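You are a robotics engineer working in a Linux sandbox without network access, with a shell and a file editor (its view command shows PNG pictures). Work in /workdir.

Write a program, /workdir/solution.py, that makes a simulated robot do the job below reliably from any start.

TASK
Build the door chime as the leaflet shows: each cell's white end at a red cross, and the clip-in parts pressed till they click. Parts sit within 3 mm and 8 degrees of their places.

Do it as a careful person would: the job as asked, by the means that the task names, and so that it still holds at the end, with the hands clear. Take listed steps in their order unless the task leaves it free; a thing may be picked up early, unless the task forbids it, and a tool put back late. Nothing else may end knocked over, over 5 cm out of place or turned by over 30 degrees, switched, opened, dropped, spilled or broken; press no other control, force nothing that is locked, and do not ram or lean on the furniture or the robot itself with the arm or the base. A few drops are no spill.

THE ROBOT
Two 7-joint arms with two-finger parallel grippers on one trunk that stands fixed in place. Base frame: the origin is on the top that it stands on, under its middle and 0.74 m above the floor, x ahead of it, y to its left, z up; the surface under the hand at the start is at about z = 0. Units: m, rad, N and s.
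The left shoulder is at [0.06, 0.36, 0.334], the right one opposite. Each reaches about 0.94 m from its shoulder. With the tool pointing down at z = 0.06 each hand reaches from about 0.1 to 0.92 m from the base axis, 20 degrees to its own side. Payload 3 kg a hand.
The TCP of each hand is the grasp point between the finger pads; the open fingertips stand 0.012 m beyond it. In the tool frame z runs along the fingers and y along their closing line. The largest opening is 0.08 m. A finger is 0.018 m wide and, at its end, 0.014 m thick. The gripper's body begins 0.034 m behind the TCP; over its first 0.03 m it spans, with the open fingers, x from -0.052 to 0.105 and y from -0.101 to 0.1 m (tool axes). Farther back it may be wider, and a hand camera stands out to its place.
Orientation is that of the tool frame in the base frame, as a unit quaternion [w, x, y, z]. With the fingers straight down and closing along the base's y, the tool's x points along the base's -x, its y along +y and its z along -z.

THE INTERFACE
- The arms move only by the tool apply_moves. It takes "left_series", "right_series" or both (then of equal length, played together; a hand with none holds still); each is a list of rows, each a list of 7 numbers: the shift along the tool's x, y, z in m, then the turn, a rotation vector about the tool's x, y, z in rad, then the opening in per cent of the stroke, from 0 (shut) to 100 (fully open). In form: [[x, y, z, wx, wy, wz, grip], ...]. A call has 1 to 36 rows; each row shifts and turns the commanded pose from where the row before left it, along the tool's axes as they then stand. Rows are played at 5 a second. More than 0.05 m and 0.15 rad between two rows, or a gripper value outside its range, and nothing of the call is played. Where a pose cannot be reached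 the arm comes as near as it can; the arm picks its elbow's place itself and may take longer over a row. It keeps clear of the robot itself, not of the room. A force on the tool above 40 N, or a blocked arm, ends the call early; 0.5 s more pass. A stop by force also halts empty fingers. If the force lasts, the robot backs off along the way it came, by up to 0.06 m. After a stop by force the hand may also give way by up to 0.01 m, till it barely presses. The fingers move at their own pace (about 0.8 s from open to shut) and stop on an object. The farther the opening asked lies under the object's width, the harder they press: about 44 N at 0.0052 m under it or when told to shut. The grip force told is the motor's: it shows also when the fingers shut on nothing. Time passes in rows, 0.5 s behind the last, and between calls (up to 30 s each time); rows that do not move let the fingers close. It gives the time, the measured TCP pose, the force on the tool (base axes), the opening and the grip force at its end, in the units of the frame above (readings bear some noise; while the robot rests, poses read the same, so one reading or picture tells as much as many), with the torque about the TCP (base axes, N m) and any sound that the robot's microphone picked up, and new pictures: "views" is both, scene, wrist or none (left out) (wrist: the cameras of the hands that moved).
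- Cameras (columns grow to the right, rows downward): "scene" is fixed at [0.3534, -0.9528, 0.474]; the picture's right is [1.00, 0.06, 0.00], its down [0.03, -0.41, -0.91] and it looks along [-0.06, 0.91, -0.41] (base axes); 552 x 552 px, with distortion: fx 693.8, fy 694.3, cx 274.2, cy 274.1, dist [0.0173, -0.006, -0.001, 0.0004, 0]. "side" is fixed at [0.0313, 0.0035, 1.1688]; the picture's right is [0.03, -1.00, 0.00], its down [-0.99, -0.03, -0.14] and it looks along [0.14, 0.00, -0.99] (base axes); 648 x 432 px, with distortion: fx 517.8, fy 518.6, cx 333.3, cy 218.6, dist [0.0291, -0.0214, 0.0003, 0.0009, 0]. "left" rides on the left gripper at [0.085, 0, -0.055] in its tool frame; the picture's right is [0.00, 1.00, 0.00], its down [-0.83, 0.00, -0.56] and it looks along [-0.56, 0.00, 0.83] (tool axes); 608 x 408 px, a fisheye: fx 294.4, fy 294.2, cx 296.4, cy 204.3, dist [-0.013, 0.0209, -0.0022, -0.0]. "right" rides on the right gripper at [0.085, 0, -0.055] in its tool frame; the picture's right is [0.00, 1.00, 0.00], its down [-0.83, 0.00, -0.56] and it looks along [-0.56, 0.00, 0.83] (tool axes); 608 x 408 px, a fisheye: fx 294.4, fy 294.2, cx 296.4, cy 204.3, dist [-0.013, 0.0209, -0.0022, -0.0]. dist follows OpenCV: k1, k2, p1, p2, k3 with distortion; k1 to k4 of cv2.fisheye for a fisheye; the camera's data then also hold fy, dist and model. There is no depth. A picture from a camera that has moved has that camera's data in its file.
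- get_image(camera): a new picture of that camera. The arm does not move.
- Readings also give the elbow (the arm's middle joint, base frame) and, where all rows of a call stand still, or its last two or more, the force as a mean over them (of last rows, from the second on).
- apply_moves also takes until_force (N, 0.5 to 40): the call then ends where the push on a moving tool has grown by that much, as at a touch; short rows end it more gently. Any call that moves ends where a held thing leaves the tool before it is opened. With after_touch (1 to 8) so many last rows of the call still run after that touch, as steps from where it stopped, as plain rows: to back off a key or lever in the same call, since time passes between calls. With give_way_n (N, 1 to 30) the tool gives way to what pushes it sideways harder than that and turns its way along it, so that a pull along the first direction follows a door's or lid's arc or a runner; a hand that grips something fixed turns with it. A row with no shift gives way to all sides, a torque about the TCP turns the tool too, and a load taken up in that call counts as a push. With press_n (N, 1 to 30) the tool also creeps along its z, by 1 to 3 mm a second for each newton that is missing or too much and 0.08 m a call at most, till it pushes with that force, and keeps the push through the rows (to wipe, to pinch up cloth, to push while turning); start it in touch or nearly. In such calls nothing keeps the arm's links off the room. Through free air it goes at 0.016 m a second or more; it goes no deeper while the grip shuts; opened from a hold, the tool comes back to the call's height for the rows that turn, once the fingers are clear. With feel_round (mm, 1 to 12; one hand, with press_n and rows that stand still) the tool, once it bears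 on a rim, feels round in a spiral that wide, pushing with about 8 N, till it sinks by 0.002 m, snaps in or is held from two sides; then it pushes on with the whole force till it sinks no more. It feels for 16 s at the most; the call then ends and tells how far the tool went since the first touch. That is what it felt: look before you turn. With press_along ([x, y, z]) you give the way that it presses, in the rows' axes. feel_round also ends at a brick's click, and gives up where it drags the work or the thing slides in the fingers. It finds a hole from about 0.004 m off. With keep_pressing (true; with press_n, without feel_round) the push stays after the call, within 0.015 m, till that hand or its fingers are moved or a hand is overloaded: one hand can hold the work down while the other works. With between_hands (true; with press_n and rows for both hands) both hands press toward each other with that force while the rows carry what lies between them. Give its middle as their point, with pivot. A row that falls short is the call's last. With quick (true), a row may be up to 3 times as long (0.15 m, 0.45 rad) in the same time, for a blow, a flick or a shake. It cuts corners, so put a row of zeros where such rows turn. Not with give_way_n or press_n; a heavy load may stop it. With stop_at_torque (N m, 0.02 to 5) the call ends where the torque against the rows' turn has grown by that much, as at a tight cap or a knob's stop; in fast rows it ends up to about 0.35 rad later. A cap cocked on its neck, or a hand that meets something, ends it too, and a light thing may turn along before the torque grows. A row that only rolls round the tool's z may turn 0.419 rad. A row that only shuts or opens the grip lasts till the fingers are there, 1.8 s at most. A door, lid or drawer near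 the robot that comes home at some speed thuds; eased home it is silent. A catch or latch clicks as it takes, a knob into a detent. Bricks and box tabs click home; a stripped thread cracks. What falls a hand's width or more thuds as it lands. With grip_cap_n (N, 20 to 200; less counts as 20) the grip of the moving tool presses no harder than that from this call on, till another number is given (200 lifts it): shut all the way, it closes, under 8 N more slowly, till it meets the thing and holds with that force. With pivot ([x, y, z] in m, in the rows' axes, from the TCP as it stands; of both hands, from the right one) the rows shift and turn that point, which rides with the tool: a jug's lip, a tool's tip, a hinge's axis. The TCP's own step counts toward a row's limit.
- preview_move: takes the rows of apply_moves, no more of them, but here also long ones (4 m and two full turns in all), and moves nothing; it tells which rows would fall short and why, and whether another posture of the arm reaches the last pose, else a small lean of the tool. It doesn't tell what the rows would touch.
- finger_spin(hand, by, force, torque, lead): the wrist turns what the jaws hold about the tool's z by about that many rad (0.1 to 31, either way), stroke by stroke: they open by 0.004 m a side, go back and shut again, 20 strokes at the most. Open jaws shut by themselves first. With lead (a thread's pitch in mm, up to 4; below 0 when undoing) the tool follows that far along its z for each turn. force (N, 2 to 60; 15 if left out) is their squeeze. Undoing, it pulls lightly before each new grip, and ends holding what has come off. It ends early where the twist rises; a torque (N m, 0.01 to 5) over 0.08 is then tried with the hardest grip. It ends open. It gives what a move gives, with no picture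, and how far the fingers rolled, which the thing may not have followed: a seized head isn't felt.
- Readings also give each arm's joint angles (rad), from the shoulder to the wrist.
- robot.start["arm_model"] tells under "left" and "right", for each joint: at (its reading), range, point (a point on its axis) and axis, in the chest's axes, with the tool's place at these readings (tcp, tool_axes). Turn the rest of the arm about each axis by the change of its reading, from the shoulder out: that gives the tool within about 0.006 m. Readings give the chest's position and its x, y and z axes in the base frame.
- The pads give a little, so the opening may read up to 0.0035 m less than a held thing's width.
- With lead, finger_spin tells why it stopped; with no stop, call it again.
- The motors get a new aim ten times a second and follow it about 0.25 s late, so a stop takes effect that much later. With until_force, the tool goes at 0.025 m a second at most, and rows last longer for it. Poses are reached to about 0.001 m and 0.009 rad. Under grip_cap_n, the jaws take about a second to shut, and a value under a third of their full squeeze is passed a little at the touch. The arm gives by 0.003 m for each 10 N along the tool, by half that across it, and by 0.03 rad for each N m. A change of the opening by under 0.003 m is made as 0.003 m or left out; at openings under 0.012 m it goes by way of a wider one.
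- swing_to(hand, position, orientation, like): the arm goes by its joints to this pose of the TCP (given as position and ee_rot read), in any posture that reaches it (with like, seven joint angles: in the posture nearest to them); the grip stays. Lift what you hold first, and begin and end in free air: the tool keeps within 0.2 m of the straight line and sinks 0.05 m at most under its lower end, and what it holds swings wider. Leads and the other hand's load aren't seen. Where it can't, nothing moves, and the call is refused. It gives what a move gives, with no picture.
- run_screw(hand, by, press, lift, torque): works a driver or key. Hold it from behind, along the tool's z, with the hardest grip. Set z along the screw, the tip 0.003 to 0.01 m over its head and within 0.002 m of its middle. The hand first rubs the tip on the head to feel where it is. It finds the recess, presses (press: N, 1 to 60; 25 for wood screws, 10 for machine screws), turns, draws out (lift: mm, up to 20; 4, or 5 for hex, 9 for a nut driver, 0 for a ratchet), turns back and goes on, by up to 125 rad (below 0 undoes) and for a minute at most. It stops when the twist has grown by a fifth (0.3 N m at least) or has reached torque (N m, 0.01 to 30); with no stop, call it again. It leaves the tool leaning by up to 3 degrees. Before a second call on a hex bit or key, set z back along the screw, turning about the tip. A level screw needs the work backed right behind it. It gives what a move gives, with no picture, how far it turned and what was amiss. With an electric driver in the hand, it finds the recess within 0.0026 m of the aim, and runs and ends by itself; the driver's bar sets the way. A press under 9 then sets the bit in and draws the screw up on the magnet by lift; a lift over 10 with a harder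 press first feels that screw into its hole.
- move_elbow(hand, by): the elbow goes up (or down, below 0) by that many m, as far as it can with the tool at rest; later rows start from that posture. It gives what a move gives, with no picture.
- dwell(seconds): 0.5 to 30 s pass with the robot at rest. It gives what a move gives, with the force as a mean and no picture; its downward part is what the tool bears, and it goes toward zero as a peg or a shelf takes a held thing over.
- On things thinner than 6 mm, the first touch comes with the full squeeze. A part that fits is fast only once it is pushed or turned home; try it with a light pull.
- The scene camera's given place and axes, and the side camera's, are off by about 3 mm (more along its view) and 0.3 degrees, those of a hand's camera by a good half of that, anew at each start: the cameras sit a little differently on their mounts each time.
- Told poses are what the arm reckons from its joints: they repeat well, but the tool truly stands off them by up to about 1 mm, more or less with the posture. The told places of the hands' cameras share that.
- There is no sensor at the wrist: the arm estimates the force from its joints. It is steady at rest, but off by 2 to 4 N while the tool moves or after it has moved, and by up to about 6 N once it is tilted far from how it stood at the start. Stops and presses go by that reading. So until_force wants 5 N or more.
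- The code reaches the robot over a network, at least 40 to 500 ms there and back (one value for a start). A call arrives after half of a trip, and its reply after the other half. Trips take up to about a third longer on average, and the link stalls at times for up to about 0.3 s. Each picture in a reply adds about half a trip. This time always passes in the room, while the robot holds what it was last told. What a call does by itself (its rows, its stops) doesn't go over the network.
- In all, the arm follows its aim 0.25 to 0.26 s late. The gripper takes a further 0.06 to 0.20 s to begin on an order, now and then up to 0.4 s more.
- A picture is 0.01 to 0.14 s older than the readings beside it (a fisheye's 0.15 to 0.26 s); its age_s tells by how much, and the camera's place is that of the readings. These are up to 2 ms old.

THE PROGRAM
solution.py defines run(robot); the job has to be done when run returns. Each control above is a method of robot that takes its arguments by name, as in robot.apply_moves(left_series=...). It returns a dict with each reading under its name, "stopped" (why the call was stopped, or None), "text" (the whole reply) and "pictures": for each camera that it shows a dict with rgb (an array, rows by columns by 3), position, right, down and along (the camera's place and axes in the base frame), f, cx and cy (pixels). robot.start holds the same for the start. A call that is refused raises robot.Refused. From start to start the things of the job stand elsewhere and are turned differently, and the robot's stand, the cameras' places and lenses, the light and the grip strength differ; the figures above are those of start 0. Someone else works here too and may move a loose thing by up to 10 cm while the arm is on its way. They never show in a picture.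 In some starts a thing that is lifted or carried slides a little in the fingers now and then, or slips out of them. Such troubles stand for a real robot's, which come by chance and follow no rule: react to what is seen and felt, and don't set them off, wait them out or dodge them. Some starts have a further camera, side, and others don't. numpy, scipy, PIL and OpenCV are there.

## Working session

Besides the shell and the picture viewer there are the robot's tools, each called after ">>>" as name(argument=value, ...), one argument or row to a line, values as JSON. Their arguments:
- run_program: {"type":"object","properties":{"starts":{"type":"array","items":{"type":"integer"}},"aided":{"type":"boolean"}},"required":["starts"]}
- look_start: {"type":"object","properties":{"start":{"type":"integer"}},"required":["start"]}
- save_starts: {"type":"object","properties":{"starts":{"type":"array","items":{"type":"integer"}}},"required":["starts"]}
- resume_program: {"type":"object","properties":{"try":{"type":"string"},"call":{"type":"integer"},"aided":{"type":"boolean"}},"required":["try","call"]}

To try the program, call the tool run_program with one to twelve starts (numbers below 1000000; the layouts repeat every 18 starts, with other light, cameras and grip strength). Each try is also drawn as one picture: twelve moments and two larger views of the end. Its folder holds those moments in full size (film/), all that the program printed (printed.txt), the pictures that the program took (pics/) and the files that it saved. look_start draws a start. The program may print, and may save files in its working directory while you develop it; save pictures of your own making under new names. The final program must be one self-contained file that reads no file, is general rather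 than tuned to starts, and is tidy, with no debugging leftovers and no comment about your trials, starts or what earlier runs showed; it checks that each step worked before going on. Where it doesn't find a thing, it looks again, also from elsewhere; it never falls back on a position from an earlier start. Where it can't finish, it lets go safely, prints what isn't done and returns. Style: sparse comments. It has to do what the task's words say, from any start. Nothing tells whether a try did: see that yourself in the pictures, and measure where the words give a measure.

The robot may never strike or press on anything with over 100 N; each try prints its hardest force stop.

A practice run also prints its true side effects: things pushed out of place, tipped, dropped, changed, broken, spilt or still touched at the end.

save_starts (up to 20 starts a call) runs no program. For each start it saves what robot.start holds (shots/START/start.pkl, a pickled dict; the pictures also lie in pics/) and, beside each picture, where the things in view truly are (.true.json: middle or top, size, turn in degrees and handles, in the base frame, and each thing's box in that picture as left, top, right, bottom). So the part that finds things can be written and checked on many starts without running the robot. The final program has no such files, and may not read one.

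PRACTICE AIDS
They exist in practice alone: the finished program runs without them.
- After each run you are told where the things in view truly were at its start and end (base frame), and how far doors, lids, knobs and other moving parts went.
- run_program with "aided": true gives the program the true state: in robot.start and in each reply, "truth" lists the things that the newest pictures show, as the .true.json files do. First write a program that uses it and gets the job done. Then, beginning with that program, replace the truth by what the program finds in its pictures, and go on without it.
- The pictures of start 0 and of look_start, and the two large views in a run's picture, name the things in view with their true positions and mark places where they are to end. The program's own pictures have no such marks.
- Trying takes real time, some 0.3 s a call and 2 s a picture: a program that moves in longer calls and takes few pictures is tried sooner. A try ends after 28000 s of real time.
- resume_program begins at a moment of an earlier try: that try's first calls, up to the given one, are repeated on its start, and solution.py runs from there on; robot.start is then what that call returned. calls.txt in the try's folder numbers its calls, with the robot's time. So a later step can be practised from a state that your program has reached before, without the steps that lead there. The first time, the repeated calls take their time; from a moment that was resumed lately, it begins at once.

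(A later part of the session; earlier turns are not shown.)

```bash
cd /workdir; cat src/g_grips.py src/h_bench.py src/i_plan.py
```

```text
# ---------------------------------------------------------------- ways to hold a part

AXES = [sign * axis for axis in np.eye(3) for sign in (1, -1)]
PAD = np.stack(np.meshgrid(np.linspace(-8, 8, 7), 0, np.linspace(-4, 11.5, 11)), -1).reshape(-1, 3) * MM
SKEWS = sorted(itertools.product((0, 20, -20, -28, 35, -35, 44, 52), (0, 15, -15, 30, -30, 37, -37), (0, 9, -9, 18, -18)),
               key=lambda skew: np.abs(skew) @ (0.3, 1, 2.5))


def squared(kind, pose, across):
    """What becomes of the tool's pose in a part's frame when the pads shut and turn the part square to themselves."""
    squaring = Rotation.align_vectors([across], [pose[:3, 1]])[0].as_matrix()
    offset = squaring @ (pose[:3, 3] - kind.centre)
    return frame(kind.centre + offset - across * (offset @ across), squaring @ pose[:3, :3])


def span(kind, across, axes):
    """The opening at which pads that stand askew to a part first meet it."""
    x, y, z = np.abs(across @ axes)
    return 2 * kind.body @ np.abs(across) / y + 0.018 * x + 0.008 * z


class Grip:
    """A pose of the tool in a part's frame, the part's axis between the pads, its width there, and how far to open for it."""

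    def __init__(self, kind, pose, across, opening):
        self.pose, self.across, self.shut = pose, across, squared(kind, pose, across)
        self.width, self.span, self.opening = 2 * kind.body @ np.abs(across), span(kind, across, pose[:3, :3]), min(opening, 0.08)


def up_axis(pose):
    return max(AXES, key=lambda axis: pose[2, :3] @ axis)


def tool_axes(closing, back):
    return np.c_[np.cross(back, closing), closing, -back]


def best_hold(kind, across, axes, ups, play):
    """The grip with these tool axes that has the most pad on the part and keeps the hand off the table under each up axis."""
    half, slant, width = kind.body @ np.abs(across), across @ axes[:, 1], span(kind, across, axes)
    steps = np.stack(np.meshgrid(np.arange(-14, 15, 1.5), 0, np.arange(-30, 5)), -1).reshape(-1, 3) * MM @ axes.T
    steps -= np.outer((steps + 0.008 * axes[:, 2]) @ across / slant, axes[:, 1])
    hand = hand_boxes(min(width + play, 0.08))
    for up in ups:
        steps = steps[(kind.centre + steps) @ up + hand.lowest(axes.T @ up).min() > (kind.shape.corners @ up).min() + 1.8 * MM]
    pads = steps[:, None] + PAD @ axes.T
    faces = np.array([pads + ((side * half - pads @ across) / slant)[..., None] * axes[:, 1] for side in (1, -1)])
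    overlap = np.all(np.abs(faces) <= kind.body + 1e-6, (0, 3)).mean(1)
    own = Boxes.around(kind.shape.bounds)
    for index in np.argsort(4 * np.linalg.norm(steps, axis=1) - overlap):
        if overlap[index] < 0.2 or width > 0.074:
            break
        pose = frame(kind.centre + steps[index], axes)
        if hand_boxes(width + 6 * MM).carried(pose[None]).gaps(own).min() > 1.4 * MM:
            return Grip(kind, pose, across, width + play)
    return None


@functools.cache
def turning_grips(kind, up, new_up):
    """Grips that pick a part up with one axis up and put it down with another; the tool leans between the two."""
    up, new_up = np.array(up), np.array(new_up)
    grips = [best_hold(kind, across, tool_axes(across, np.cos(lean) * up + np.sin(lean) * new_up), (up, new_up), 0.012)
             for lean in np.radians([35, 55, 45]) for across in AXES if abs(up @ new_up) + abs(across @ up) + abs(across @ new_up) < 0.5]
    return [grip for grip in grips if grip]


@functools.cache
def shifting_grips(kind, up, skew):
    """Grips that only move a part; skew: the tool's lean, and how far it is turned and tipped against the part's sides."""
    up, (lean, turn, tip) = np.array(up), np.radians(skew)
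    grips = [best_hold(kind, across, rot(turn * up) @ rot(tip * np.cross(across, up)) @ rot(lean * across) @ tool_axes(across, up), (up,), 0.009)
             for across in AXES if abs(across @ up) < 0.5]
    return [grip for grip in grips if grip]


def table_grips(kind, up, new_up):
    if up @ new_up < 0.5:
        return turning_grips(kind, tuple(up), tuple(new_up))
    return (grip for skew in SKEWS for grip in shifting_grips(kind, tuple(up), skew))


@functools.cache
def turns_needed(kind, up, limit=2):
    """How many quarter turns stand a part up; 9 if there is no way."""
    if up[2] > 0.5:
        return 0
    if limit == 0 or not any(rest @ twin[:3, :3] @ up > 0.5 for rest in kind.rests for twin in kind.twins):
        return 9
    return min([1 + turns_needed(kind, tuple(axis), limit - 1) for axis in AXES if turning_grips(kind, up, tuple(axis))] + [9])


def edge_grips(kind, pose):
    """Grips on the long edges of a bar that lies flat, near one end; the fingertips go well past it, or down to the table."""
    for aside, across in itertools.product((0.062, 0.073, kind.body[0] - 0.009), (EZ, -EZ)):
        tips = frame(kind.centre, tool_axes(across, EY)) @ frame(aside * EX)
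        depth = np.clip((pose @ tips)[2, 3] + 0.8 * MM, 2.3 * MM, 6 * MM)
        yield Grip(kind, tips @ frame((depth - FINGERTIP) * EZ), across, 0.04)


@functools.cache
def seat_grips(kind):
    """Grips from straight above for putting a part in. A bar is taken so that the camera sees its near end."""
    across, width = np.eye(3)[kind.seat_axis], 2 * kind.body[kind.seat_axis]
    asides = (0, 3 * MM, -3 * MM) if kind is MOUNT else (kind.body[0] - 0.075,) if kind in BARS else (0,)
    return [Grip(kind, frame(kind.seat_height * EZ, tool_axes(sign * across, EZ)) @ frame(aside * EX), sign * across, width + 0.012)
            for aside in asides for sign in (1, -1)]


# ---------------------------------------------------------------- what is where

class Part:
    """A loose part. checked: seen from close by; sigma: how its pose may vary; jammed: it stands too high in its seat.

    in_hand: its pose in the holding tool's frame; shown: that pose as the hand's camera last had it."""

    def __init__(self, kind, pose, sigma=ON_TABLE):
        self.kind, self.pose, self.sigma = kind, pose, sigma
        self.checked, self.jammed, self.setbacks = False, False, 0
        self.in_hand = self.shown = None

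    @property
    def centre(self):
        return apply(self.pose, self.kind.centre)

    @property
    def on_edge(self):
        """Whether it is a bar that stands upright, as in its rack."""
        return self.kind in BARS and self.pose[2, 2] > 0.8

    def distance(self, place):
        return bulk_box(self.kind.shape, self.pose).distances(place[None]).min()


def bulk_box(shape, pose, margin=0.0):
    return Boxes.around([(shape.corners.min(0), shape.corners.max(0))], pose, margin)


def leaflet_boxes(pose):
    """The leaflet's sloping front, its back, and the wall behind the table; before it is found, wherever these may be."""
    if pose is None:
        return Boxes.around([((0.42, -2, 0), (1.5, 2, 0.27)), ((0.69, -2, 0), (1.5, 2, 2))])
    slope = pose @ frame(axes=rot(np.arctan2(265, 145) * EX))
    return (Boxes.around([((-0.21, 0, -0.05), (0.21, 0.302, 0))], slope)
            + Boxes.around([((-0.21, 0.06, 0), (0.21, 0.195, 0.1)), ((-0.21, 0.1, 0), (0.21, 0.195, 0.17))], pose)
            + Boxes.around([((0.11, -2, 0), (0.5, 2, 2))], frame(apply(pose, (0, 0.0965, 0)))))


def holder_boxes(part):
    """The tray under a cell, or the rack under a bar."""
    if part.kind is CELL:
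        return Boxes.around([((-0.045, -0.02, -TRAY_FLOOR), (0.045, 0.02, 0.006))], part.pose)
    return Boxes.around([((x - 0.009, -0.027, -RACK_FLOOR), (x + 0.009, 0.027, 0.009)) for x in (0.05, -0.05)], part.pose)


class Bench:
    """All that is known about the things on the table."""

    def __init__(self, robot):
        self.arms = [Arm(robot, side) for side in ("left", "right")]
        self.plate = self.leaflet = self.free = self.last_aim = None
        self.last_seen, self.refuted = {}, []
        self.loose, self.seated, self.holders = [], [], []
        self.clutter = [Boxes.around([((0.1, -2, 0), (1.5, 2, 0.06))])]

    def built(self):
        return [] if self.plate is None else [(PLATE, self.plate)] + [(kind.shape, self.plate @ seat) for kind, seat in self.seated]

    def scene(self, without=None):
        """The (shape, pose) of each known thing."""
        things = self.built() + [(part.kind.shape, part.pose) for part in self.loose if part is not without]
        things += [(arm.held.kind.shape, arm.pose @ arm.held.in_hand) for arm in self.arms if arm.held and arm.held is not without]
        return things + ([] if self.leaflet is None else [(LEAFLET, self.leaflet)])

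    def room(self, arm, without=None, planning=False):
        detail = bulk = sum(self.holders + self.clutter, Boxes.around([]))
        other = self.other(arm)
        things = [(shape, pose, 0.0) for shape, pose in self.built()]
        things += [(other.held.kind.shape, other.pose @ other.held.in_hand, 3 * MM)] if other.held else []
        things += [(part.kind.shape, part.pose, (1 if part.checked else 3) * MM) for part in self.loose if part is not without]
        for shape, pose, margin in things:
            detail, bulk = detail + Boxes.around(shape.bounds, pose, margin), bulk + bulk_box(shape, pose, margin)
        return Room(arm.chain, detail, bulk, leaflet_boxes(self.leaflet), other.chain.links(other.parking if planning else other.angles), planning)

    def other(self, arm):
        return self.arms[1 - self.arms.index(arm)]

    def arms_for(self, place):
        """The arms, the one that works more easily at that place first."""
        return sorted(self.arms, key=lambda arm: arm.strain(place) + 0.08 * arm.parked())

    def spots(self, room, near):
        """Free places on the table at which to put a part down, the handiest first."""
        clearance = room.bulk.distances(self.free + 0.02 * EZ).min(1)
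        strain = np.min([arm.strain(self.free) for arm in self.arms], 0)
        cramped = np.maximum(0.2 - TRUNK.distances(self.free + 0.02 * EZ).min(1), 0)
        costs = 0.4 * np.linalg.norm(self.free - near, axis=1) + strain + 3 * cramped - 3 * np.minimum(clearance, 0.13)
        spots = []
        for index in np.argsort(costs):
            if clearance[index] > 0.06 and len(spots) < 6 and all(np.linalg.norm(self.free[index] - spot) > 0.12 for spot in spots):
                spots.append(self.free[index])
        return spots

    def missing(self):
        """The kinds of which fewer parts are known than the chime has."""
        known = [part.kind for part in self.loose + [arm.held for arm in self.arms if arm.held]] + [kind for kind, _ in self.seated]
        return [kind for kind, count in KIT.items() if known.count(kind) < count]

    def clearances(self, places, parts=()):
        """How far places on the table are from the robot, the leaflet, the plate and those parts; 0 if out of reach."""
        boxes = TRUNK + leaflet_boxes(self.leaflet) + bulk_box(PLATE, self.plate)
        boxes = sum([bulk_box(part.kind.shape, part.pose) for part in parts], boxes)
        near = (np.linalg.norm(places - self.plate[:3, 3], axis=-1) < 0.8) & (places[..., 0] > 0.03)
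        clearances = np.zeros(near.shape)
        for box in range(len(boxes.centres)):
            distances = boxes[[box]].distances(places[near] * [1, 1, 0] + 0.01 * EZ)[:, 0]
            clearances[near] = np.minimum(clearances[near], distances) if box else distances
        return clearances

    def chart_table(self, views):
        """Finds the parts, what holds them, the other things that stand about, and the free places."""
        self.clutter = []
        self.notice_bars(views)
        self.notice(views)
        self.holders = [holder_boxes(part) for part in self.loose if part.kind is CELL or part.on_edge]
        chart = table_chart()
        wood, shown = bare(views, chart.points, [(LEAFLET, self.leaflet)])
        self.clutter = find_clutter(chart, shown & ~wood & (self.clearances(chart.points, self.loose) > 0.015))
        free = chart.morph(chart.morph(wood, cv2.MORPH_CLOSE, 0.024), cv2.MORPH_ERODE, 0.1)
        free &= (np.linalg.norm(chart.points - self.plate[:3, 3], axis=-1) < 0.62) & (chart.points[..., 0] > 0.1)
        self.free = chart.points[::10, ::10][free[::10, ::10]]

    def misleads(self, place):
        """Whether a closer look has twice found nothing there."""
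        return sum(np.linalg.norm(place - other) < 0.03 for other in self.refuted) > 1

    def notice_bars(self, views):
        """Adds the bars that the views show standing in their rack."""
        for kind in BARS:
            chart = table_chart(RACK_FLOOR + 2 * kind.body[2])
            allowed = (self.clearances(chart.points, self.loose) > 0.02) & (np.linalg.norm(chart.points - self.plate[:3, 3], axis=-1) < 0.65)
            score, top = find_bar(views, kind, chart, np.arange(0, 180, 1.5), [(LEAFLET, self.leaflet)], allowed)
            if score > 0.35:
                self.loose.append(Part(kind, top @ under_top(kind)))

    def notice_fallen_bar(self, view, kind, near):
        found = find_fallen_bar([view], kind, near, self.scene())
        if found and not self.misleads(apply(found[0], kind.centre)):
            self.loose.append(Part(kind, found[0], ASKEW))

    def gone(self, view, part):
        points = apply(part.pose, part.kind.centre + part.kind.body * (np.indices((5, 5, 5)).reshape(3, -1).T - 2) / 3)
        sights, pixels = points - view.pose[:3, 3], view.project(points)
        depth, behind, _ = view.render(unit(sights), self.scene(part))
        seen = view.covers(pixels) & (behind != UNKNOWN) & (depth > np.linalg.norm(sights, axis=1))
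        columns, rows = np.round(pixels[seen]).astype(int).T
        own = np.isin(view.paints[rows, columns], part.kind.shape.paint)
        return seen.mean() > 0.7 and np.linalg.norm(sights[0]) < 0.45 and own.mean() < 0.04

    def supports(self, kind, place):
        """The heights at which a part may lie there, each with how level it then lies."""
        foot = place[None] * [1, 1, 0]
        if bulk_box(PLATE, self.plate).distances(foot).min() == 0:
            return [(floor, ASKEW) for floor in (2 * MM, PLATE_TOP + 3 * MM, PLATE_TOP + 15 * MM, PLATE_TOP + 30 * MM)]
        in_tray = kind is CELL and (not self.holders or any(holder.distances(foot).min() == 0 for holder in self.holders))
        return [(TRAY_FLOOR * in_tray, ON_TABLE), (4 * MM, ASKEW)]

    def recognise(self, views, paint, place, without=None):
        """The sighting of a part of that paint which explains the views best, or None."""
        sightings = []
        for kind in [kind for kind in KIT if kind.paint == paint]:
            for floor, sigma in self.supports(kind, place):
                if not any(sighting.kind is kind and sighting.quality > 0.7 for sighting in sightings):
                    sight = place - views[-1].pose[:3, 3]
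                    middle = place + sight * (floor + 0.015 - place[2]) / sight[2]
                    sighting = identify(views, kind, middle, self.scene(without), floor, sigma, without and without.pose)
                    sightings += [sighting] if sighting and sighting.good() else []
        return max(sightings, key=lambda sighting: sighting.worth, default=None)

    def notice(self, views, anything=False):
        """Forgets the parts that the views show to be gone, and adds those that they show anew: the missing ones, or any."""
        def wanted():
            return [kind for kind in KIT if kind not in BARS and (anything or kind in self.missing())]
        self.loose = [part for part in self.loose if part.kind in BARS or not any(self.gone(view, part) for view in views)]
        hints, tried = [], []
        for view in views if wanted() else []:
            expected = view.expected(self.scene())
            for kind in wanted():
                fallen = [np.unique(kind.shape.paint)] * (kind in self.last_seen)
                hints += [(distance, place, kind.paint, view) for paints in [[kind.paint], *fallen] for distance, place in blobs(view, kind, paints, expected)]
        for distance, place, paint, view in sorted(hints, key=lambda hint: (hint[2] == GREY, hint[0])):
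            taken = [TRUNK] + [bulk_box(part.kind.shape, part.pose, 7 * MM) for part in self.loose if paint in (part.kind.paint, GREY)]
            taken += self.clutter if distance > 0.25 else []
            if (paint not in [kind.paint for kind in wanted()] or np.linalg.norm(place - self.plate[:3, 3]) > 0.7 or self.misleads(place)
                    or any(boxes.distances(place[None]).min() < 5 * MM for boxes in taken)
                    or any(seen is view and np.linalg.norm(place - other) < 0.01 for other, seen in tried)):
                continue
            tried.append((place, view))
            sighting = self.recognise([view], paint, place)
            if sighting and (paint in [kind.paint for kind in self.missing()] or (sighting.sigma is ON_TABLE and sighting.quality > 0.7)):
                self.loose.append(Part(sighting.kind, sighting.pose, sighting.sigma))


# ---------------------------------------------------------------- planning a part's way to its place

RISE = 0.05
YAWS = np.arange(0, 360, 30) * DEG


class Move:
    """One pick and one put: the arm, its grip, and the part's pose afterwards (seat: that pose on the plate)."""

    def __init__(self, arm, grip, pose, seat=None):
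        self.arm, self.grip, self.pose, self.seat = arm, grip, pose, seat


class Planner:
    """Finds moves for a part. shunned: (arm, tool pose) pairs that are not to be used; easy: in easy postures only."""

    def __init__(self, bench, part, shunned=(), easy=False):
        self.bench, self.part, self.kind, self.shunned, self.easy = bench, part, part.kind, shunned, easy
        self.rooms = {arm: bench.room(arm, part, planning=True) for arm in bench.arms}
        self.reached, self.planned, self.last_moves = {}, {}, []
        self.spots = bench.spots(self.rooms[bench.arms[0]], part.centre)

    def reaches(self, arm, tool, opening, margin=1.5 * MM, easy=True):
        room, hand = self.rooms[arm], hand_boxes(opening)
        key = (arm.side, tool.round(4).tobytes(), opening)
        if hand.carried(tool[None]).gaps(room.detail).min() < margin:
            return False
        if any(arm is other and np.dot(gap(tool, pose), (1, 0.05)) < 0.01 for other, pose in self.shunned):
            return False
        if key not in self.reached:
            self.reached[key] = (len(self.reached) < (400 if self.easy else 1500) and len(entries(room, tool, RISE, hand, easy=easy and self.easy)) > 0
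                                 and (way_out(tool)[2] == 1 or self.bench.allows(arm, tool)))
        return self.reached[key]

    def seatings(self, place):
        """The ways to hold the part in its seat; where the hand has no room for that, it goes in a little tipped."""
        plate = self.bench.plate
        for tips in ((0,), (6, -6, 9, -9)):
            moves = [Move(arm, grip, plate @ seat, seat) for tip in tips for grip in seat_grips(self.kind)
                     for arm in self.bench.arms_for(plate[:3, 3])
                     for seat in [place @ twin @ frame(axes=rot(tip * DEG * EX)) for twin in self.kind.twins]
                     if self.reaches(arm, shifted(plate @ seat @ grip.pose, self.kind.let_go * EZ), grip.width + 4 * MM, 0.5 * MM, False)]
            if moves:
                break
        return moves

    def first_move(self, pose, spare):
        """spare: how many moves may come before the seating."""
        key = (pose.round(4).tobytes(), spare)
        if key not in self.planned:
            upright = pose[2, 2] > (0.8 if self.kind in BARS else 0.95)
            last = (move for move in self.last_moves if upright and self.reaches(move.arm, pose @ move.grip.pose, move.grip.opening))
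            ups = [up for up in sorted(AXES, key=lambda up: turns_needed(self.kind, tuple(up))) if turns_needed(self.kind, tuple(up)) < spare]
            staged = (move for up in ups for move in self.stagings(pose, up) if self.first_move(move.pose, spare - 1))
            self.planned[key] = next(itertools.chain(last, staged), None)
        return self.planned[key]

    def stagings(self, pose, new_up):
        """Moves to a free spot on the table that leave the part with that axis up."""
        picks = ((arm, grip) for grip in table_grips(self.kind, up_axis(pose), new_up) for arm in self.bench.arms_for(pose[:3, 3])
                 if self.reaches(arm, pose @ grip.pose, grip.opening))
        for arm, grip in itertools.islice(picks, 3):
            for target in self.puts(arm, pose @ grip.pose, grip.shut, grip.opening, new_up):
                yield Move(arm, grip, target)

    def puts(self, arm, tool, hold, opening, up):
        """Poses on the table at which the arm can put the part down; hold: the tool's pose in the part's frame."""
        for spot in sorted(self.spots, key=lambda spot: arm.strain(spot) > 0.25):
            for target in sorted([self.kind.resting(up, yaw, spot) for yaw in YAWS], key=lambda target: gap(tool, target @ hold)[1]):
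                if self.reaches(arm, target @ hold, opening, 8 * MM):
                    yield target

    def toward(self, place):
        """The first of the fewest moves that stand the part up and bring it to that place on the plate, or None."""
        self.last_moves = self.seatings(place)
        least = turns_needed(self.kind, tuple(up_axis(self.part.pose)))
        spares = range(least, min(least + 3, 5)) if self.last_moves else ()
        return next(filter(None, (self.first_move(self.part.pose, spare) for spare in spares)), None)

    def aside(self):
        """A move that only takes the part out of the way, or None."""
        return next(self.stagings(self.part.pose, up_axis(self.part.pose)), None)
```

```bash
cd /workdir; sed -n 1,290p src/j_work.py
```

```text
# ---------------------------------------------------------------- looking about

CLOSE = ((0.16, 0), (0.2, 25), (0.2, -20), (0.22, 50), (0.28, 0), (0.3, 30), (0.3, 55), (0.3, -20), (0.42, 20))
WIDE = ((0.3, 25), (0.3, 0), (0.3, 55), (0.42, 20), (0.45, 0), (0.4, -10))
ACROSS = (((0.22, 0), (0.28, 0), (0.24, -20)), ((0.22, 50), (0.3, 55), (0.24, 35)))
OVERVIEW = ((0.57, 0.47, 0.46, 10), (0.28, 0.47, 0.41, 34), (0.28, 0.15, 0.41, 34), (0.57, 0.15, 0.46, 10))
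NEARLY_STILL = (3 * MM, 3 * MM, 0.5 * MM, FIXED, FIXED, 0.02)


def aimed(point, distance, lean, yaw):
    """The tool's pose at which its camera looks at a point from that distance."""
    axes = yawed(yaw, rot(lean * DEG * EY) @ DOWN)
    return frame(point - axes @ (CAMERA[:3, 3] + distance * CAMERA[:3, 2]), axes)


def heading(tool):
    return np.arctan2(-tool[0, 1], tool[1, 1])


def levelled(kind, pose, like):
    """The pose, lying as flat and as high as the other one."""
    up = up_axis(like)
    axes = Rotation.align_vectors([like[:3, :3] @ up], [pose[:3, :3] @ up])[0].as_matrix() @ pose[:3, :3]
    return frame(np.r_[apply(pose, kind.centre)[:2], apply(like, kind.centre)[2]] - axes @ kind.centre, axes)


class Scout(Bench):
    """Takes the cameras about and keeps the bench up to date."""

    def park(self, arm):
        if not arm.parked():
            arm.swing_clear(self.room(arm), [arm.parking])

    def allows(self, arm, tool):
        """Whether the robot would let the tool go to a pose close to its body, and above it."""
        self.park(self.other(arm))
        return all("no clear posture" not in arm.preview([shifted(tool, height * EZ)]) for height in (0, RISE))

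    def go(self, arm, goal, rise=0.0):
        self.park(self.other(arm))
        return arm.travel(self.room(arm), goal, rise)

    def look(self, point, stances=CLOSE, unlike=(), arms=None, facing=None):
        """A view of a point from one of the stances (distance, lean), from another side than the given views.

        facing: the heading along which, or against which, the camera had best look."""
        hand = hand_boxes(0.08)
        for (distance, lean), arm in itertools.product(stances, arms or self.arms_for(point)):
            room, away = self.room(arm, planning=True), point - arm.chain.base[:3, 3]
            handy = np.arctan2(away[1], away[0]) if arm.parked() else heading(arm.pose)
            handy = handy if facing is None else facing + np.pi * round((handy - facing) / np.pi)
            for turn in np.radians([0, 30, -30, 60, -60, 90, -90, 135, -135, 180]):
                tool = aimed(point, distance, lean, handy + turn)
                if (all(gap(tool, view.tool)[1] > 1.0 for view in unlike) and room.tool_gaps(tool[None], hand)[0] > 0.02
                        and entries(room, tool, 0.0, hand, easy=True)):
                    arm.opening = 0.08
                    return self.go(arm, tool)
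        raise Trouble("no camera can be brought there")

    def overview(self, arm, shift):
        """Views of this arm's half of the table from high up."""
        views, side = [], np.sign(arm.chain.base[1, 3])
        for x, y, distance, lean in OVERVIEW:
            with contextlib.suppress(Trouble):
                views.append(self.go(arm, aimed(np.array([x, side * y, 0]) + shift, distance, lean, 0)))
        return views

    def survey(self):
        for arm in self.arms:
            arm.draw_back()
        taken = {arm: [] for arm in self.arms[::-1]}
        for shift in ((0, 0, 0), (-0.04, 0.12, 0), (-0.04, -0.12, 0)):
            for arm in taken:
                taken[arm] += self.overview(arm, shift)
            views = sum(taken.values(), [])
            self.plate, self.leaflet = (find_plate(views), find_leaflet(views)) if views else (None, None)
            if self.plate is not None and self.leaflet is not None:
                break
        else:
            raise Trouble("the back plate or the leaflet is not to be seen")
        for arm in self.arms:
            self.tune(arm)
            for view in taken[arm]:
                view.mount = arm.mount
        leaflet = find_leaflet(views)
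        self.leaflet = self.leaflet if leaflet is None else leaflet
        self.chart_table(views)

    def tune(self, arm):
        """Finds how the camera really sits on this hand."""
        views = []
        for _ in range(3):
            with contextlib.suppress(Trouble):
                views.append(self.look(self.plate[:3, 3], ((0.2, 0), (0.24, 15), (0.28, 0), (0.3, 30)), views, [arm]))
        if len(views) > 1:
            arm.mount, self.plate = calibrate(views, self.plate, self.scene()[1:])

    def follow_plate(self, view, far=False):
        """The plate lies loose on its mat, so it is measured anew, with the parts that sit in it."""
        riders = [(kind.shape, seat) for kind, seat in self.seated if kind not in BARS]
        others = self.scene()[1 + len(riders):]
        for attempt in range(2 + far):
            pose = self.plate if attempt < 2 else find_moved_plate(view, self.plate)
            sigma, reaches = (ON_TABLE, (24, 12, 6, 3, 2)) if attempt else (NEARLY_STILL, (5, 3, 2))
            for _ in range(4):
                last, (pose, quality) = pose, fit([view], PLATE, pose, others, sigma, reaches, riders=riders)
                if gap(last, pose)[0] < MM:
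                    break
            note('plate', step_between(self.plate, pose), quality)
            if quality > 0.4:
                self.plate = frame((*pose[:2, 3], PLATE_TOP), yawed(np.arctan2(pose[1, 0], pose[0, 0])))
                return
        raise Trouble("the back plate is not where it was")

    def look_again(self, place):
        """Takes in what has changed round a place where something went wrong."""
        view = self.look(place * [1, 1, 0], WIDE)
        if np.linalg.norm((place - self.plate[:3, 3])[:2]) < 0.13:
            self.follow_plate(view, far=True)
        self.notice([view], anything=True)

    def search(self, kind, near):
        """Looks for a part: round where it was last seen, then at unknown small things, then all over the table."""
        ring = [near + 0.13 * np.array([np.cos(angle), np.sin(angle), 0]) for angle in YAWS[::4]]
        looks = [(near, WIDE), (near, CLOSE)] + [(place, WIDE) for place in ring]
        looks += [(boxes.centres[0] * [1, 1, 0], CLOSE) for boxes in self.clutter if boxes.halves.max() < 0.06 and self.clearances(boxes.centres)[0] > 0]
        looks += [(self.plate[:3, 3] + (x, y, 0), WIDE) for y in (0, 0.28, 0.52, -0.28, -0.52) for x in (-0.13, 0.08, 0.3)]
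        views = []
        for place, stances in looks:
            with contextlib.suppress(Trouble):
                views.append(self.look(place, stances, views[-1:] if stances is CLOSE else ()))
                self.notice(views[-1:])
                if kind in BARS:
                    self.notice_fallen_bar(views[-1], kind, place)
            if kind not in self.missing():
                return
        raise Trouble(f"no {kind.name} is to be seen")

    def locate(self, view, part):
        """Measures a part that lies about where it was seen last; tells whether it is there."""
        kind = part.kind
        if part.on_edge:
            chart = Chart(part.pose @ inverse(under_top(kind)), 0.125, 0.25 * MM)
            quality, top = find_bar([view], kind, chart, np.arange(-3, 3.1, 0.25), self.scene(part), np.abs(chart.offsets[..., 1]) < 0.016)
            pose, found = top @ under_top(kind), quality > 0.3
        else:
            pose, quality = fit([view], kind.shape, part.pose, self.scene(part), part.sigma, (8, 4, 2))
            found = quality > 0.5
        note('locate', step_between(part.pose, pose), quality)
        if found:
            part.pose = pose
        return found

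    def inspect_bar(self, part):
        """Measures a bar: in one view if it stands as it stood, else in two views across it. Tells whether it is there."""
        if part.on_edge and part.sigma is ON_TABLE and self.locate(self.look(part.centre, CLOSE[1:]), part):
            return True
        facing = np.arctan2(part.pose[0, 0], -part.pose[1, 0])
        views = [self.look(part.centre, stances + CLOSE, facing=facing) for stances in ACROSS]
        found = find_fallen_bar(views, part.kind, part.centre, self.scene(part))
        if found:
            part.pose, part.sigma = found
        return found is not None

    def inspect(self, part):
        """Makes sure how a part lies, or forgets it."""
        views, place = [], part.centre
        if part.kind in BARS:
            part.checked = part.checked or self.inspect_bar(part)
        while len(views) < 3 and not part.checked and part in self.loose and part.kind not in BARS:
            views.append(self.look(place, CLOSE, views))
            self.notice(views[-1:])
            sighting = self.recognise(views, part.kind.paint, place, part) if part in self.loose else None
            note('inspect', part.kind.name, sighting and (sighting.kind.name, up_axis(sighting.pose), sighting.quality, sighting.match, sighting.lead, sighting.sigma is ASKEW))
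            if sighting:
                part.kind, part.pose, part.sigma = sighting.kind, sighting.pose, sighting.sigma
                part.checked = len(views) == 3 or (sighting.lead > 0.04 and len(views) > (sighting.sigma is ASKEW))
        if part.checked:
            self.clutter = [boxes for boxes in self.clutter if boxes.distances(part.centre[None]).min() > 0]
        else:
            self.loose = [other for other in self.loose if other is not part]
            self.last_seen[part.kind] = place
            self.refuted.append(place)
            raise Trouble(f"the {part.kind.name} is not where it was")


# ---------------------------------------------------------------- the work

IN_FINGERS = (2 * MM, 0.5 * MM, FIXED, FIXED, FIXED, 0.004)
PUSHES = (15, 26, 37, 40)
NEARLY_HOME, ON_RIM = 2.5 * MM, 4.5 * MM
RETRIES = np.array([(0, 0, 0), (0, 0, 0), (0, -0.7, 0), (0, 0.7, 0), (-1.4, 0, 0), (1.4, 0, 0)]) * MM


class Builder(Scout):
    """Picks, puts and presses."""

    def pick(self, arm, part, grip, exactly=False):
        arm.opening, planned = grip.opening, part.pose
        self.last_aim = (arm, planned @ grip.pose)
        view = self.go(arm, planned @ grip.pose, RISE)
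        part.checked = False
        if not self.locate(view, part) or np.dot(gap(planned, part.pose), (1, 0.04)) > 8 * MM:
            raise Trouble(f"the {part.kind.name} is not where it was")
        goal = part.pose @ grip.pose
        arm.lower(goal)
        note('at part', step_between(goal, arm.pose))
        if gap(arm.pose, goal)[0] > 2.5 * MM:
            raise Trouble(f"the fingers met something on their way to the {part.kind.name}")
        arm.opening = 0.0
        view = arm.glide([arm.pose], look=exactly and part.kind not in BARS)
        note('width', arm.width - grip.width)
        if not max(grip.width - 4 * MM, 0.5 * MM) < arm.width < grip.span + 1.5 * MM:
            arm.rise(RISE, grip.opening)
            raise Trouble(f"the fingers did not get the {part.kind.name}")
        self.loose.remove(part)
        arm.held, part.jammed = part, False
        hold = inverse(part.pose) @ arm.pose
        part.in_hand = part.shown = inverse(squared(part.kind, hold, grip.across) if arm.width < grip.width + 2 * MM else hold)
        if view:
            self.check_hold(part, view, 2 * MM)
        arm.rise(RISE)

    def check_hold(self, part, view, play):
        """Makes sure that the held part shows between the pads where it showed last."""
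        pose, quality = fit([view], part.kind.shape, view.tool @ part.in_hand, self.scene(part), IN_FINGERS, (8, 4, 2), view.tool[:3, :3])
        last, part.shown = part.shown, inverse(view.tool) @ pose
        note('hold', step_between(last, part.shown), quality)
        if quality < 0.45 - 0.1 * part.setbacks or gap(last, part.shown)[0] > play + 0.5 * MM * part.setbacks:
            raise Trouble(f"the {part.kind.name} has slid in the fingers")

    def let_go(self, arm, opening, look=False):
        part, arm.held = arm.held, None
        part.pose = arm.pose @ part.in_hand
        self.loose.append(part)
        return arm.rise(RISE, opening, look)

    def carry(self, arm, pose):
        """Brings the held part over a pose, and gives the view there."""
        self.last_aim = (arm, pose @ inverse(arm.held.in_hand))
        return self.go(arm, self.last_aim[1], RISE)

    def put(self, arm, pose, opening):
        part = arm.held
        self.carry(arm, pose)
        goal = pose @ inverse(part.in_hand)
        arm.lower(goal)
        note('put', step_between(goal, arm.pose))
        as_planned = arm.pose[2, 3] - goal[2, 3] < 3 * MM
        if arm.pose[2, 3] - goal[2, 3] > 12 * MM or (part.on_edge and not as_planned):
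            raise Trouble(f"the {part.kind.name} met something on its way down")
        self.let_go(arm, opening)
        part.pose, part.sigma, part.checked = levelled(part.kind, part.pose, pose), ON_TABLE, as_planned

    def hand_over(self, part, place):
        """One hand lifts a fallen bar by its edges, and the other takes it by its faces; gives the move that is left."""
        planner, kind = Planner(self, part), part.kind
        options = [(move, grip) for move in planner.seatings(place) for grip in edge_grips(kind, part.pose)
                   if planner.reaches(self.other(move.arm), part.pose @ grip.pose, grip.opening, 0.5 * MM)]
        if not options:
            raise Trouble(f"no hand gets at the fallen {kind.name}")
        move, grip = options[(part.setbacks - 1) % len(options)]
        giver, taker = self.other(move.arm), move.arm
        side = np.sign(giver.chain.base[1, 3])
        self.pick(giver, part, grip)
        self.go(giver, frame((0.36, 0, 0.28), rot(-side * 50 * DEG * EX) @ DOWN))
        hold = frame((0.035, 0, kind.centre[2] - kind.seat_height))
        tool = giver.pose @ frame(apply(part.in_hand, kind.centre), np.c_[-EX, side * EZ, side * EY]) @ hold
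        taker.opening = 0.03
        taker.travel(self.room(taker), tool @ frame(-0.08 * EZ))
        taker.play(line(taker.pose, tool, 0.005), until_force=10)
        note('taker', step_between(tool, taker.pose))
        if gap(taker.pose, tool)[0] < 2.5 * MM:
            taker.opening = 0.0
            taker.play([taker.pose])
        note('taker', taker.width, giver.width)
        if not 0.5 * MM < taker.width < 5 * MM:
            taker.leave(0.03)
            raise Trouble(f"the {kind.name} did not pass from hand to hand")
        giver.held, taker.held = None, part
        part.in_hand, part.sigma = inverse(frame(kind.centre, move.grip.pose[:3, :3]) @ hold), ASKEW
        giver.leave(0.05)
        return move

    def push(self, arm, kind, home, forces, limit):
        """Pushes down ever harder till the part clicks, is down, or proves to stand higher than the limit.

        home: the tool's pose once all is in. Tells how far above that the tool is."""
```

```bash
cd /workdir; sed -n 290,540p src/j_work.py; cat pt.py
```

```text
        home: the tool's pose once all is in. Tells how far above that the tool is."""
        arm.clicked = False
        for force in forces:
            depth = force / 2500
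            arm.lower(shifted(home, -depth * EZ), force, depth + 7 * MM if force < PUSHES[-1] else 0.0)
            height = arm.pose[2, 3] - home[2, 3]
            note('push', force, step_between(home, arm.pose), arm.clicked)
            if arm.clicked or not (-3 if kind.clips else 1.2) * MM < height < limit:
                break
        return 0.0 if arm.clicked else height

    def insert(self, arm, move):
        """Takes the held part down into its seat; tells how far above home it is then."""
        part, kind = arm.held, arm.held.kind
        view = self.carry(arm, shifted(move.pose, kind.let_go * EZ))
        for offset in RETRIES:
            if kind not in BARS:
                self.check_hold(part, view, MM)
            self.follow_plate(view)
            home = self.plate @ move.seat @ inverse(part.in_hand) @ frame(offset)
            if kind.let_go:
                arm.lower(shifted(home, kind.let_go * EZ), 7, 6 * MM)
                note('bar down', step_between(home, arm.pose))
                height = arm.pose[2, 3] - home[2, 3]
            else:
                height = self.push(arm, kind, home, PUSHES[:1 if move.seat[2, 2] < 0.999 else 3], NEARLY_HOME)
            if height < max(ON_RIM, kind.let_go + 3 * MM):
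                return height
            view = arm.rise(0.02, look=True)
        raise Trouble(f"the {kind.name} does not go into its place")

    def reach_in(self, tools):
        """Brings shut fingers over one of the tool poses, which are in the plate's frame; gives the arm, and that pose in the room."""
        hand = hand_boxes(0.0)
        for arm in self.arms_for(self.plate[:3, 3]):
            room = self.room(arm, planning=True)
            for tool in sorted(tools, key=lambda tool: gap(arm.pose, self.plate @ tool)[1]):
                near = shifted(self.plate @ tool, 3 * MM * EZ)
                if room.tool_gaps(near[None], hand)[0] > 0.5 * MM and entries(room, near, 0.03, hand):
                    arm.opening = 0.0
                    self.follow_plate(self.go(arm, near, 0.03))
                    return arm, self.plate @ tool
        raise Trouble("no hand gets at the part in the plate")

    def press(self, kind, spot):
        """Presses on a part's top with shut fingers; tells how far above home it is then."""
        arm, tool = self.reach_in([spot @ frame((kind.top + FINGERTIP) * EZ, yawed(yaw, DOWN)) for yaw in YAWS[::3]])
        height = self.push(arm, kind, tool, PUSHES[:3 + kind.clips], ON_RIM + MM * kind.clips)
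        arm.rise(0.03)
        return height

    def nudge(self, kind, seat, side):
        """Pushes one end of a bar, which lies on its stop, back to where it belongs."""
        beyond = (side * (kind.body[0] + 0.024), 0, kind.top - 5 * MM + FINGERTIP)
        arm, tool = self.reach_in([seat @ frame(beyond, yawed(yaw, DOWN)) for yaw in (0, np.pi)])
        arm.lower(tool)
        start = arm.pose
        arm.play(line(start, shifted(tool, -0.0147 * side * (self.plate @ seat)[:3, 0]), 0.002), until_force=7)
        note('nudge', side, step_between(tool, start), step_between(tool, arm.pose))
        arm.glide(line(arm.pose, start))
        arm.rise(0.03)

    def press_home(self, kind, seat):
        """Presses a part, or a bar at both mounts; tells how far from home it is at worst."""
        if kind not in BARS:
            return self.press(kind, seat)
        for _ in range(3):
            heights = {side: self.press(kind, seat @ frame(side * 0.047 * EX)) for side in (1, -1)}
            if max(heights.values()) < NEARLY_HOME:
                break
            self.nudge(kind, seat, max(heights, key=heights.get))
        return max(heights.values(), key=abs)

    def settle(self, part, place, home=False):
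        """Counts a part that stands in its seat as fitted, once it is pressed home."""
        seat = min((place @ twin for twin in part.kind.twins), key=lambda seat: gap(self.plate @ seat, part.pose)[1])
        self.loose.remove(part)
        self.seated.append((part.kind, seat))
        height = 0.0
        try:
            height = 0.0 if home else self.press_home(part.kind, seat)
            if abs(height) > NEARLY_HOME:
                raise Trouble(f"the {part.kind.name} is not home")
        except Trouble:
            self.seated.pop()
            self.loose.append(part)
            part.pose, part.sigma = self.plate @ seat, ASKEW
            part.checked = part.kind in BARS and height > -NEARLY_HOME and part.setbacks < 3
            part.jammed = height > NEARLY_HOME and not part.checked
            raise

    def in_seat(self, part, place):
        pose, play = self.plate @ place, (15 if part.kind in BARS else 3) * MM
        offset = (part.centre - apply(pose, part.kind.centre)) * [1, 1, 0.5]
        return np.linalg.norm(offset) < play and turn_between(part.kind, pose, part.pose) < 8 * DEG

    def set_down(self, arm):
        """Puts what the hand holds on the table; if that can't be done well, as gently as it can."""
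        part, opening = arm.held, min(arm.width + 0.012, 0.08)
        now = arm.pose @ part.in_hand
        places = Planner(self, part).puts(arm, arm.pose, inverse(part.in_hand), opening, up_axis(now))
        back = [part.pose @ frame(aside * MM * EY) for aside in ((0, 1.5, -1.5, 3, -3) if part.on_edge else (0,))]
        for pose in itertools.chain(back * (part.sigma is ON_TABLE), itertools.islice(places, 0, 30, 12)):
            with contextlib.suppress(Trouble):
                return self.put(arm, pose, opening)
            if not self.still_holds(arm):
                return None
            arm.back_off(self.room(arm), RISE)
        spot = self.spots(self.room(arm), now[:3, 3])[0]
        with contextlib.suppress(Trouble):
            low = arm.boxes()[1].carried(arm.pose[None]).lowest().min()
            self.go(arm, shifted(arm.pose, (spot - now[:3, 3]) * [1, 1, 0] + (3 * MM - low) * EZ), RISE)
        arm.lower(shifted(arm.pose, -arm.boxes()[1].carried(arm.pose[None]).lowest().min() * EZ))
        return self.let_go(arm, opening)

    def still_holds(self, arm):
        if arm.held and arm.width < (0.1 if arm.held.kind in BARS else 5) * MM:
            self.last_seen[arm.held.kind], arm.held = arm.pose[:3, 3] * [1, 1, 0], None
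        return arm.held is not None

    def free_hands(self):
        """After a trouble: gets each hand off whatever it touches, and empties it."""
        for arm in self.arms:
            if not arm.parked() or arm.held:
                arm.play([arm.pose])
                self.still_holds(arm)
                if arm.pose[2, 3] < 0.09:
                    arm.rise(RISE)
                if self.still_holds(arm):
                    part = arm.held
                    self.set_down(arm)
                    part.checked = False

    def make_room(self, part, place):
        """Takes another part that lies close to that place out of the way."""
        for other in sorted(self.loose, key=lambda other: other.distance(place)):
            if other is not part and other.kind not in BARS and other.distance(place) < 0.1:
                self.inspect(other)
                planner = Planner(self, other)
                planner.spots = [spot for spot in planner.spots if np.linalg.norm(spot - place) > 0.16]
                move = planner.aside()
                if move:
                    self.pick(move.arm, other, move.grip)
                    return self.put(move.arm, move.pose, move.grip.opening)
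        part.checked = False
        raise Trouble(f"no way to bring the {part.kind.name} to its place")

    def choose(self, kind, place):
        """The handiest part of that kind, or one that may have been taken for another; failing that, it searches."""
        def candidates():
            return [part for part in self.loose if part.kind is kind or (part.kind.paint == kind.paint and not part.checked)]
        if not candidates() or (kind in self.missing() and kind in self.last_seen):
            try:
                self.search(kind, self.last_seen.setdefault(kind, self.plate[:3, 3]))
            finally:
                del self.last_seen[kind]
        return min(candidates(), key=lambda part: (
            part.kind is not kind, not self.in_seat(part, place), part.setbacks // 3, not part.checked,
            min(arm.strain(part.centre) + 0.3 * arm.parked() for arm in self.arms)))

    def plan(self, part, place, shunned):
        """The part's next move; where there is none, room is made for one."""
        for avoided, easy in [(shunned, True), (shunned, False), ((), False)][:2 + bool(shunned)]:
            planner = Planner(self, part, avoided, easy)
            move = planner.toward(place)
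            if move:
                return move
        return self.make_room(part, part.centre if planner.last_moves else (self.plate @ place)[:3, 3])

    def advance(self, kind, place, shunned):
        """Makes one move toward a step of the leaflet; tells whether the step is done."""
        part = self.choose(kind, place)
        part.setbacks += 1
        self.inspect(part)
        if part.kind is not kind:
            return False
        if self.in_seat(part, place) and not part.jammed:
            self.settle(part, place)
            return True
        if kind is LONG_BAR and any(other.kind is SHORT_BAR and other.distance(part.centre) < (0.04 if part.on_edge else 0.07) for other in self.loose):
            self.install(*STEPS[-1])  # The leaflet leaves the order of the bars free.
            return False
        if kind in BARS and not part.on_edge:
            move = self.hand_over(part, place)
        else:
            move = self.plan(part, place, shunned)
            if move is None:
                return False
            note('move', kind.name, move.arm.side, part.centre, up_axis(part.pose), '->', move.pose[:3, 3], up_axis(move.pose), move.seat is not None)
            self.pick(move.arm, part, move.grip, exactly=move.seat is not None)
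        if move.seat is None:
            self.put(move.arm, move.pose, move.grip.opening)
        else:
            height = self.insert(move.arm, move)
            view = self.let_go(move.arm, move.grip.width + 4 * MM, look=kind is CELL)
            if view and not (self.locate(view, part) and self.in_seat(part, place)):
                raise Trouble("the cell does not lie as it should")
            self.settle(part, place, move.arm.clicked if kind.clips else abs(height) < 1.2 * MM)
        part.setbacks -= 1
        return move.seat is not None

    def install(self, kind, place):
        shunned, troubles, self.refuted = [], 0, []
        for _ in range(24):
            self.last_aim = None
            try:
                if self.advance(kind, place, shunned):
                    return
            except Trouble as trouble:
                print(f"{trouble}; trying again")
                troubles += 1
                if troubles > 8:
                    raise
                shunned += [self.last_aim] if self.last_aim else []
                with contextlib.suppress(Trouble):
                    self.free_hands()
                    if self.last_aim and kind not in self.missing():
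                        self.look_again(self.last_aim[1][:3, 3])
        raise Trouble(f"the {kind.name} does not get to its place")

    def steps_left(self):
        return [(kind, place) for kind, place in STEPS if all(gap(place, seat)[0] > MM for _, seat in self.seated)]

    def withdraw(self):
        with contextlib.suppress(Trouble):
            self.free_hands()
        for arm in self.arms:
            with contextlib.suppress(Trouble):
                self.park(arm)


def run(robot):
    builder = Builder(robot)
    try:
        builder.survey()
        while builder.steps_left():
            builder.install(*builder.steps_left()[0])
        print("The door chime is built.")
    except Trouble as trouble:
        left = ", ".join(kind.name for kind, _ in builder.steps_left())
        print(f"Stopped, as {trouble}. Not fitted: {left}.")
    builder.withdraw()
"""planner-only test: python pt.py layouts|random N"""
from dev import *
import fake,sys,time,types
from truth import things
st=pickle.load(open('shots/0/start.pkl','rb'))
def bench(s,rng=None):
    plate,leaflet,parts=fake.world(S,s)
    b=Bench(types.SimpleNamespace(start=st)); b.plate,b.leaflet,b.loose=plate,leaflet,parts
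    for a in b.arms: a.angles=a.parking; a.pose=a.chain.links(a.parking)[7]
    b.holders=[holder_boxes(p) for p in parts if p.kind in(CELL,*BARS)]; b.clutter=[]
    if rng is not None:
        movable=[p for p in parts if p.kind not in(CELL,*BARS)]
        for p in movable:
            if rng.random()<.45:
                for _ in range(100):
                    a,d=rng.uniform(-1.35,1.35),rng.uniform(.118,.2); c=np.array([.06+d*np.cos(a),rng.choice([.36,-.36])+d*np.sin(a),0])
                    q=p.kind.resting(p.kind.rests[0],rng.uniform(0,7),c)
                    others=sum([bulk_box(o.kind.shape,o.pose) for o in parts if o is not p]+b.holders,bulk_box(PLATE,plate))
                    if bulk_box(p.kind.shape,q).gaps(others).min()>.035 and bulk_box(p.kind.shape,q).gaps(TRUNK).min()>.02: p.pose=q; break
    for p in parts: p.checked=True
    ch=table_chart(); pts=ch.points[::10,::10].reshape(-1,3); ok=(b.clearances(pts,parts)>.05)&(np.linalg.norm(pts-plate[:3,3],axis=1)<.62)&(pts[:,0]>.1)&(np.abs(pts[:,1]-plate[1,3])<.66)
    b.free=pts[ok]; b.allows=lambda arm,tool: hand_boxes(.03).carried(np.array([tool,shifted(tool,.05*EZ)])).gaps(TRUNK).min()>.02; return b
def play(b):
    out=[]; t=time.process_time()
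    for kind,place in STEPS:
        c=[p for p in b.loose if p.kind is kind]
        if not c: continue
        part=min(c,key=lambda p:min(a.strain(p.centre) for a in b.arms)); n=0; c0=part.centre
        while True:
            pl=Planner(b,part,easy=True); m=pl.toward(place); n+=1
            if not m: pl=Planner(b,part); m=pl.toward(place); out.append('*')
            if not m: d=min(np.linalg.norm(c0[:2]-(0.06,y)) for y in(.36,-.36)); out.append('FAIL:%s@%s d%.0f move %d seatings %d'%(kind.name,(c0[:2]*1e3).round(),d*1e3,n,len(pl.last_moves))); b.loose.remove(part); b.seated.append((kind,place)); break
            part.pose=m.pose
            if m.seat is not None: b.loose.remove(part); b.seated.append((kind,m.seat)); out.append(str(n)); break
    return ' '.join(out)+'  cpu %.0f'%(time.process_time()-t)
if __name__=='__main__':
    for s in eval(sys.argv[2]): print(s,play(bench(s%18,np.random.default_rng(s) if sys.argv[1]=='r' else None)),flush=True)
```

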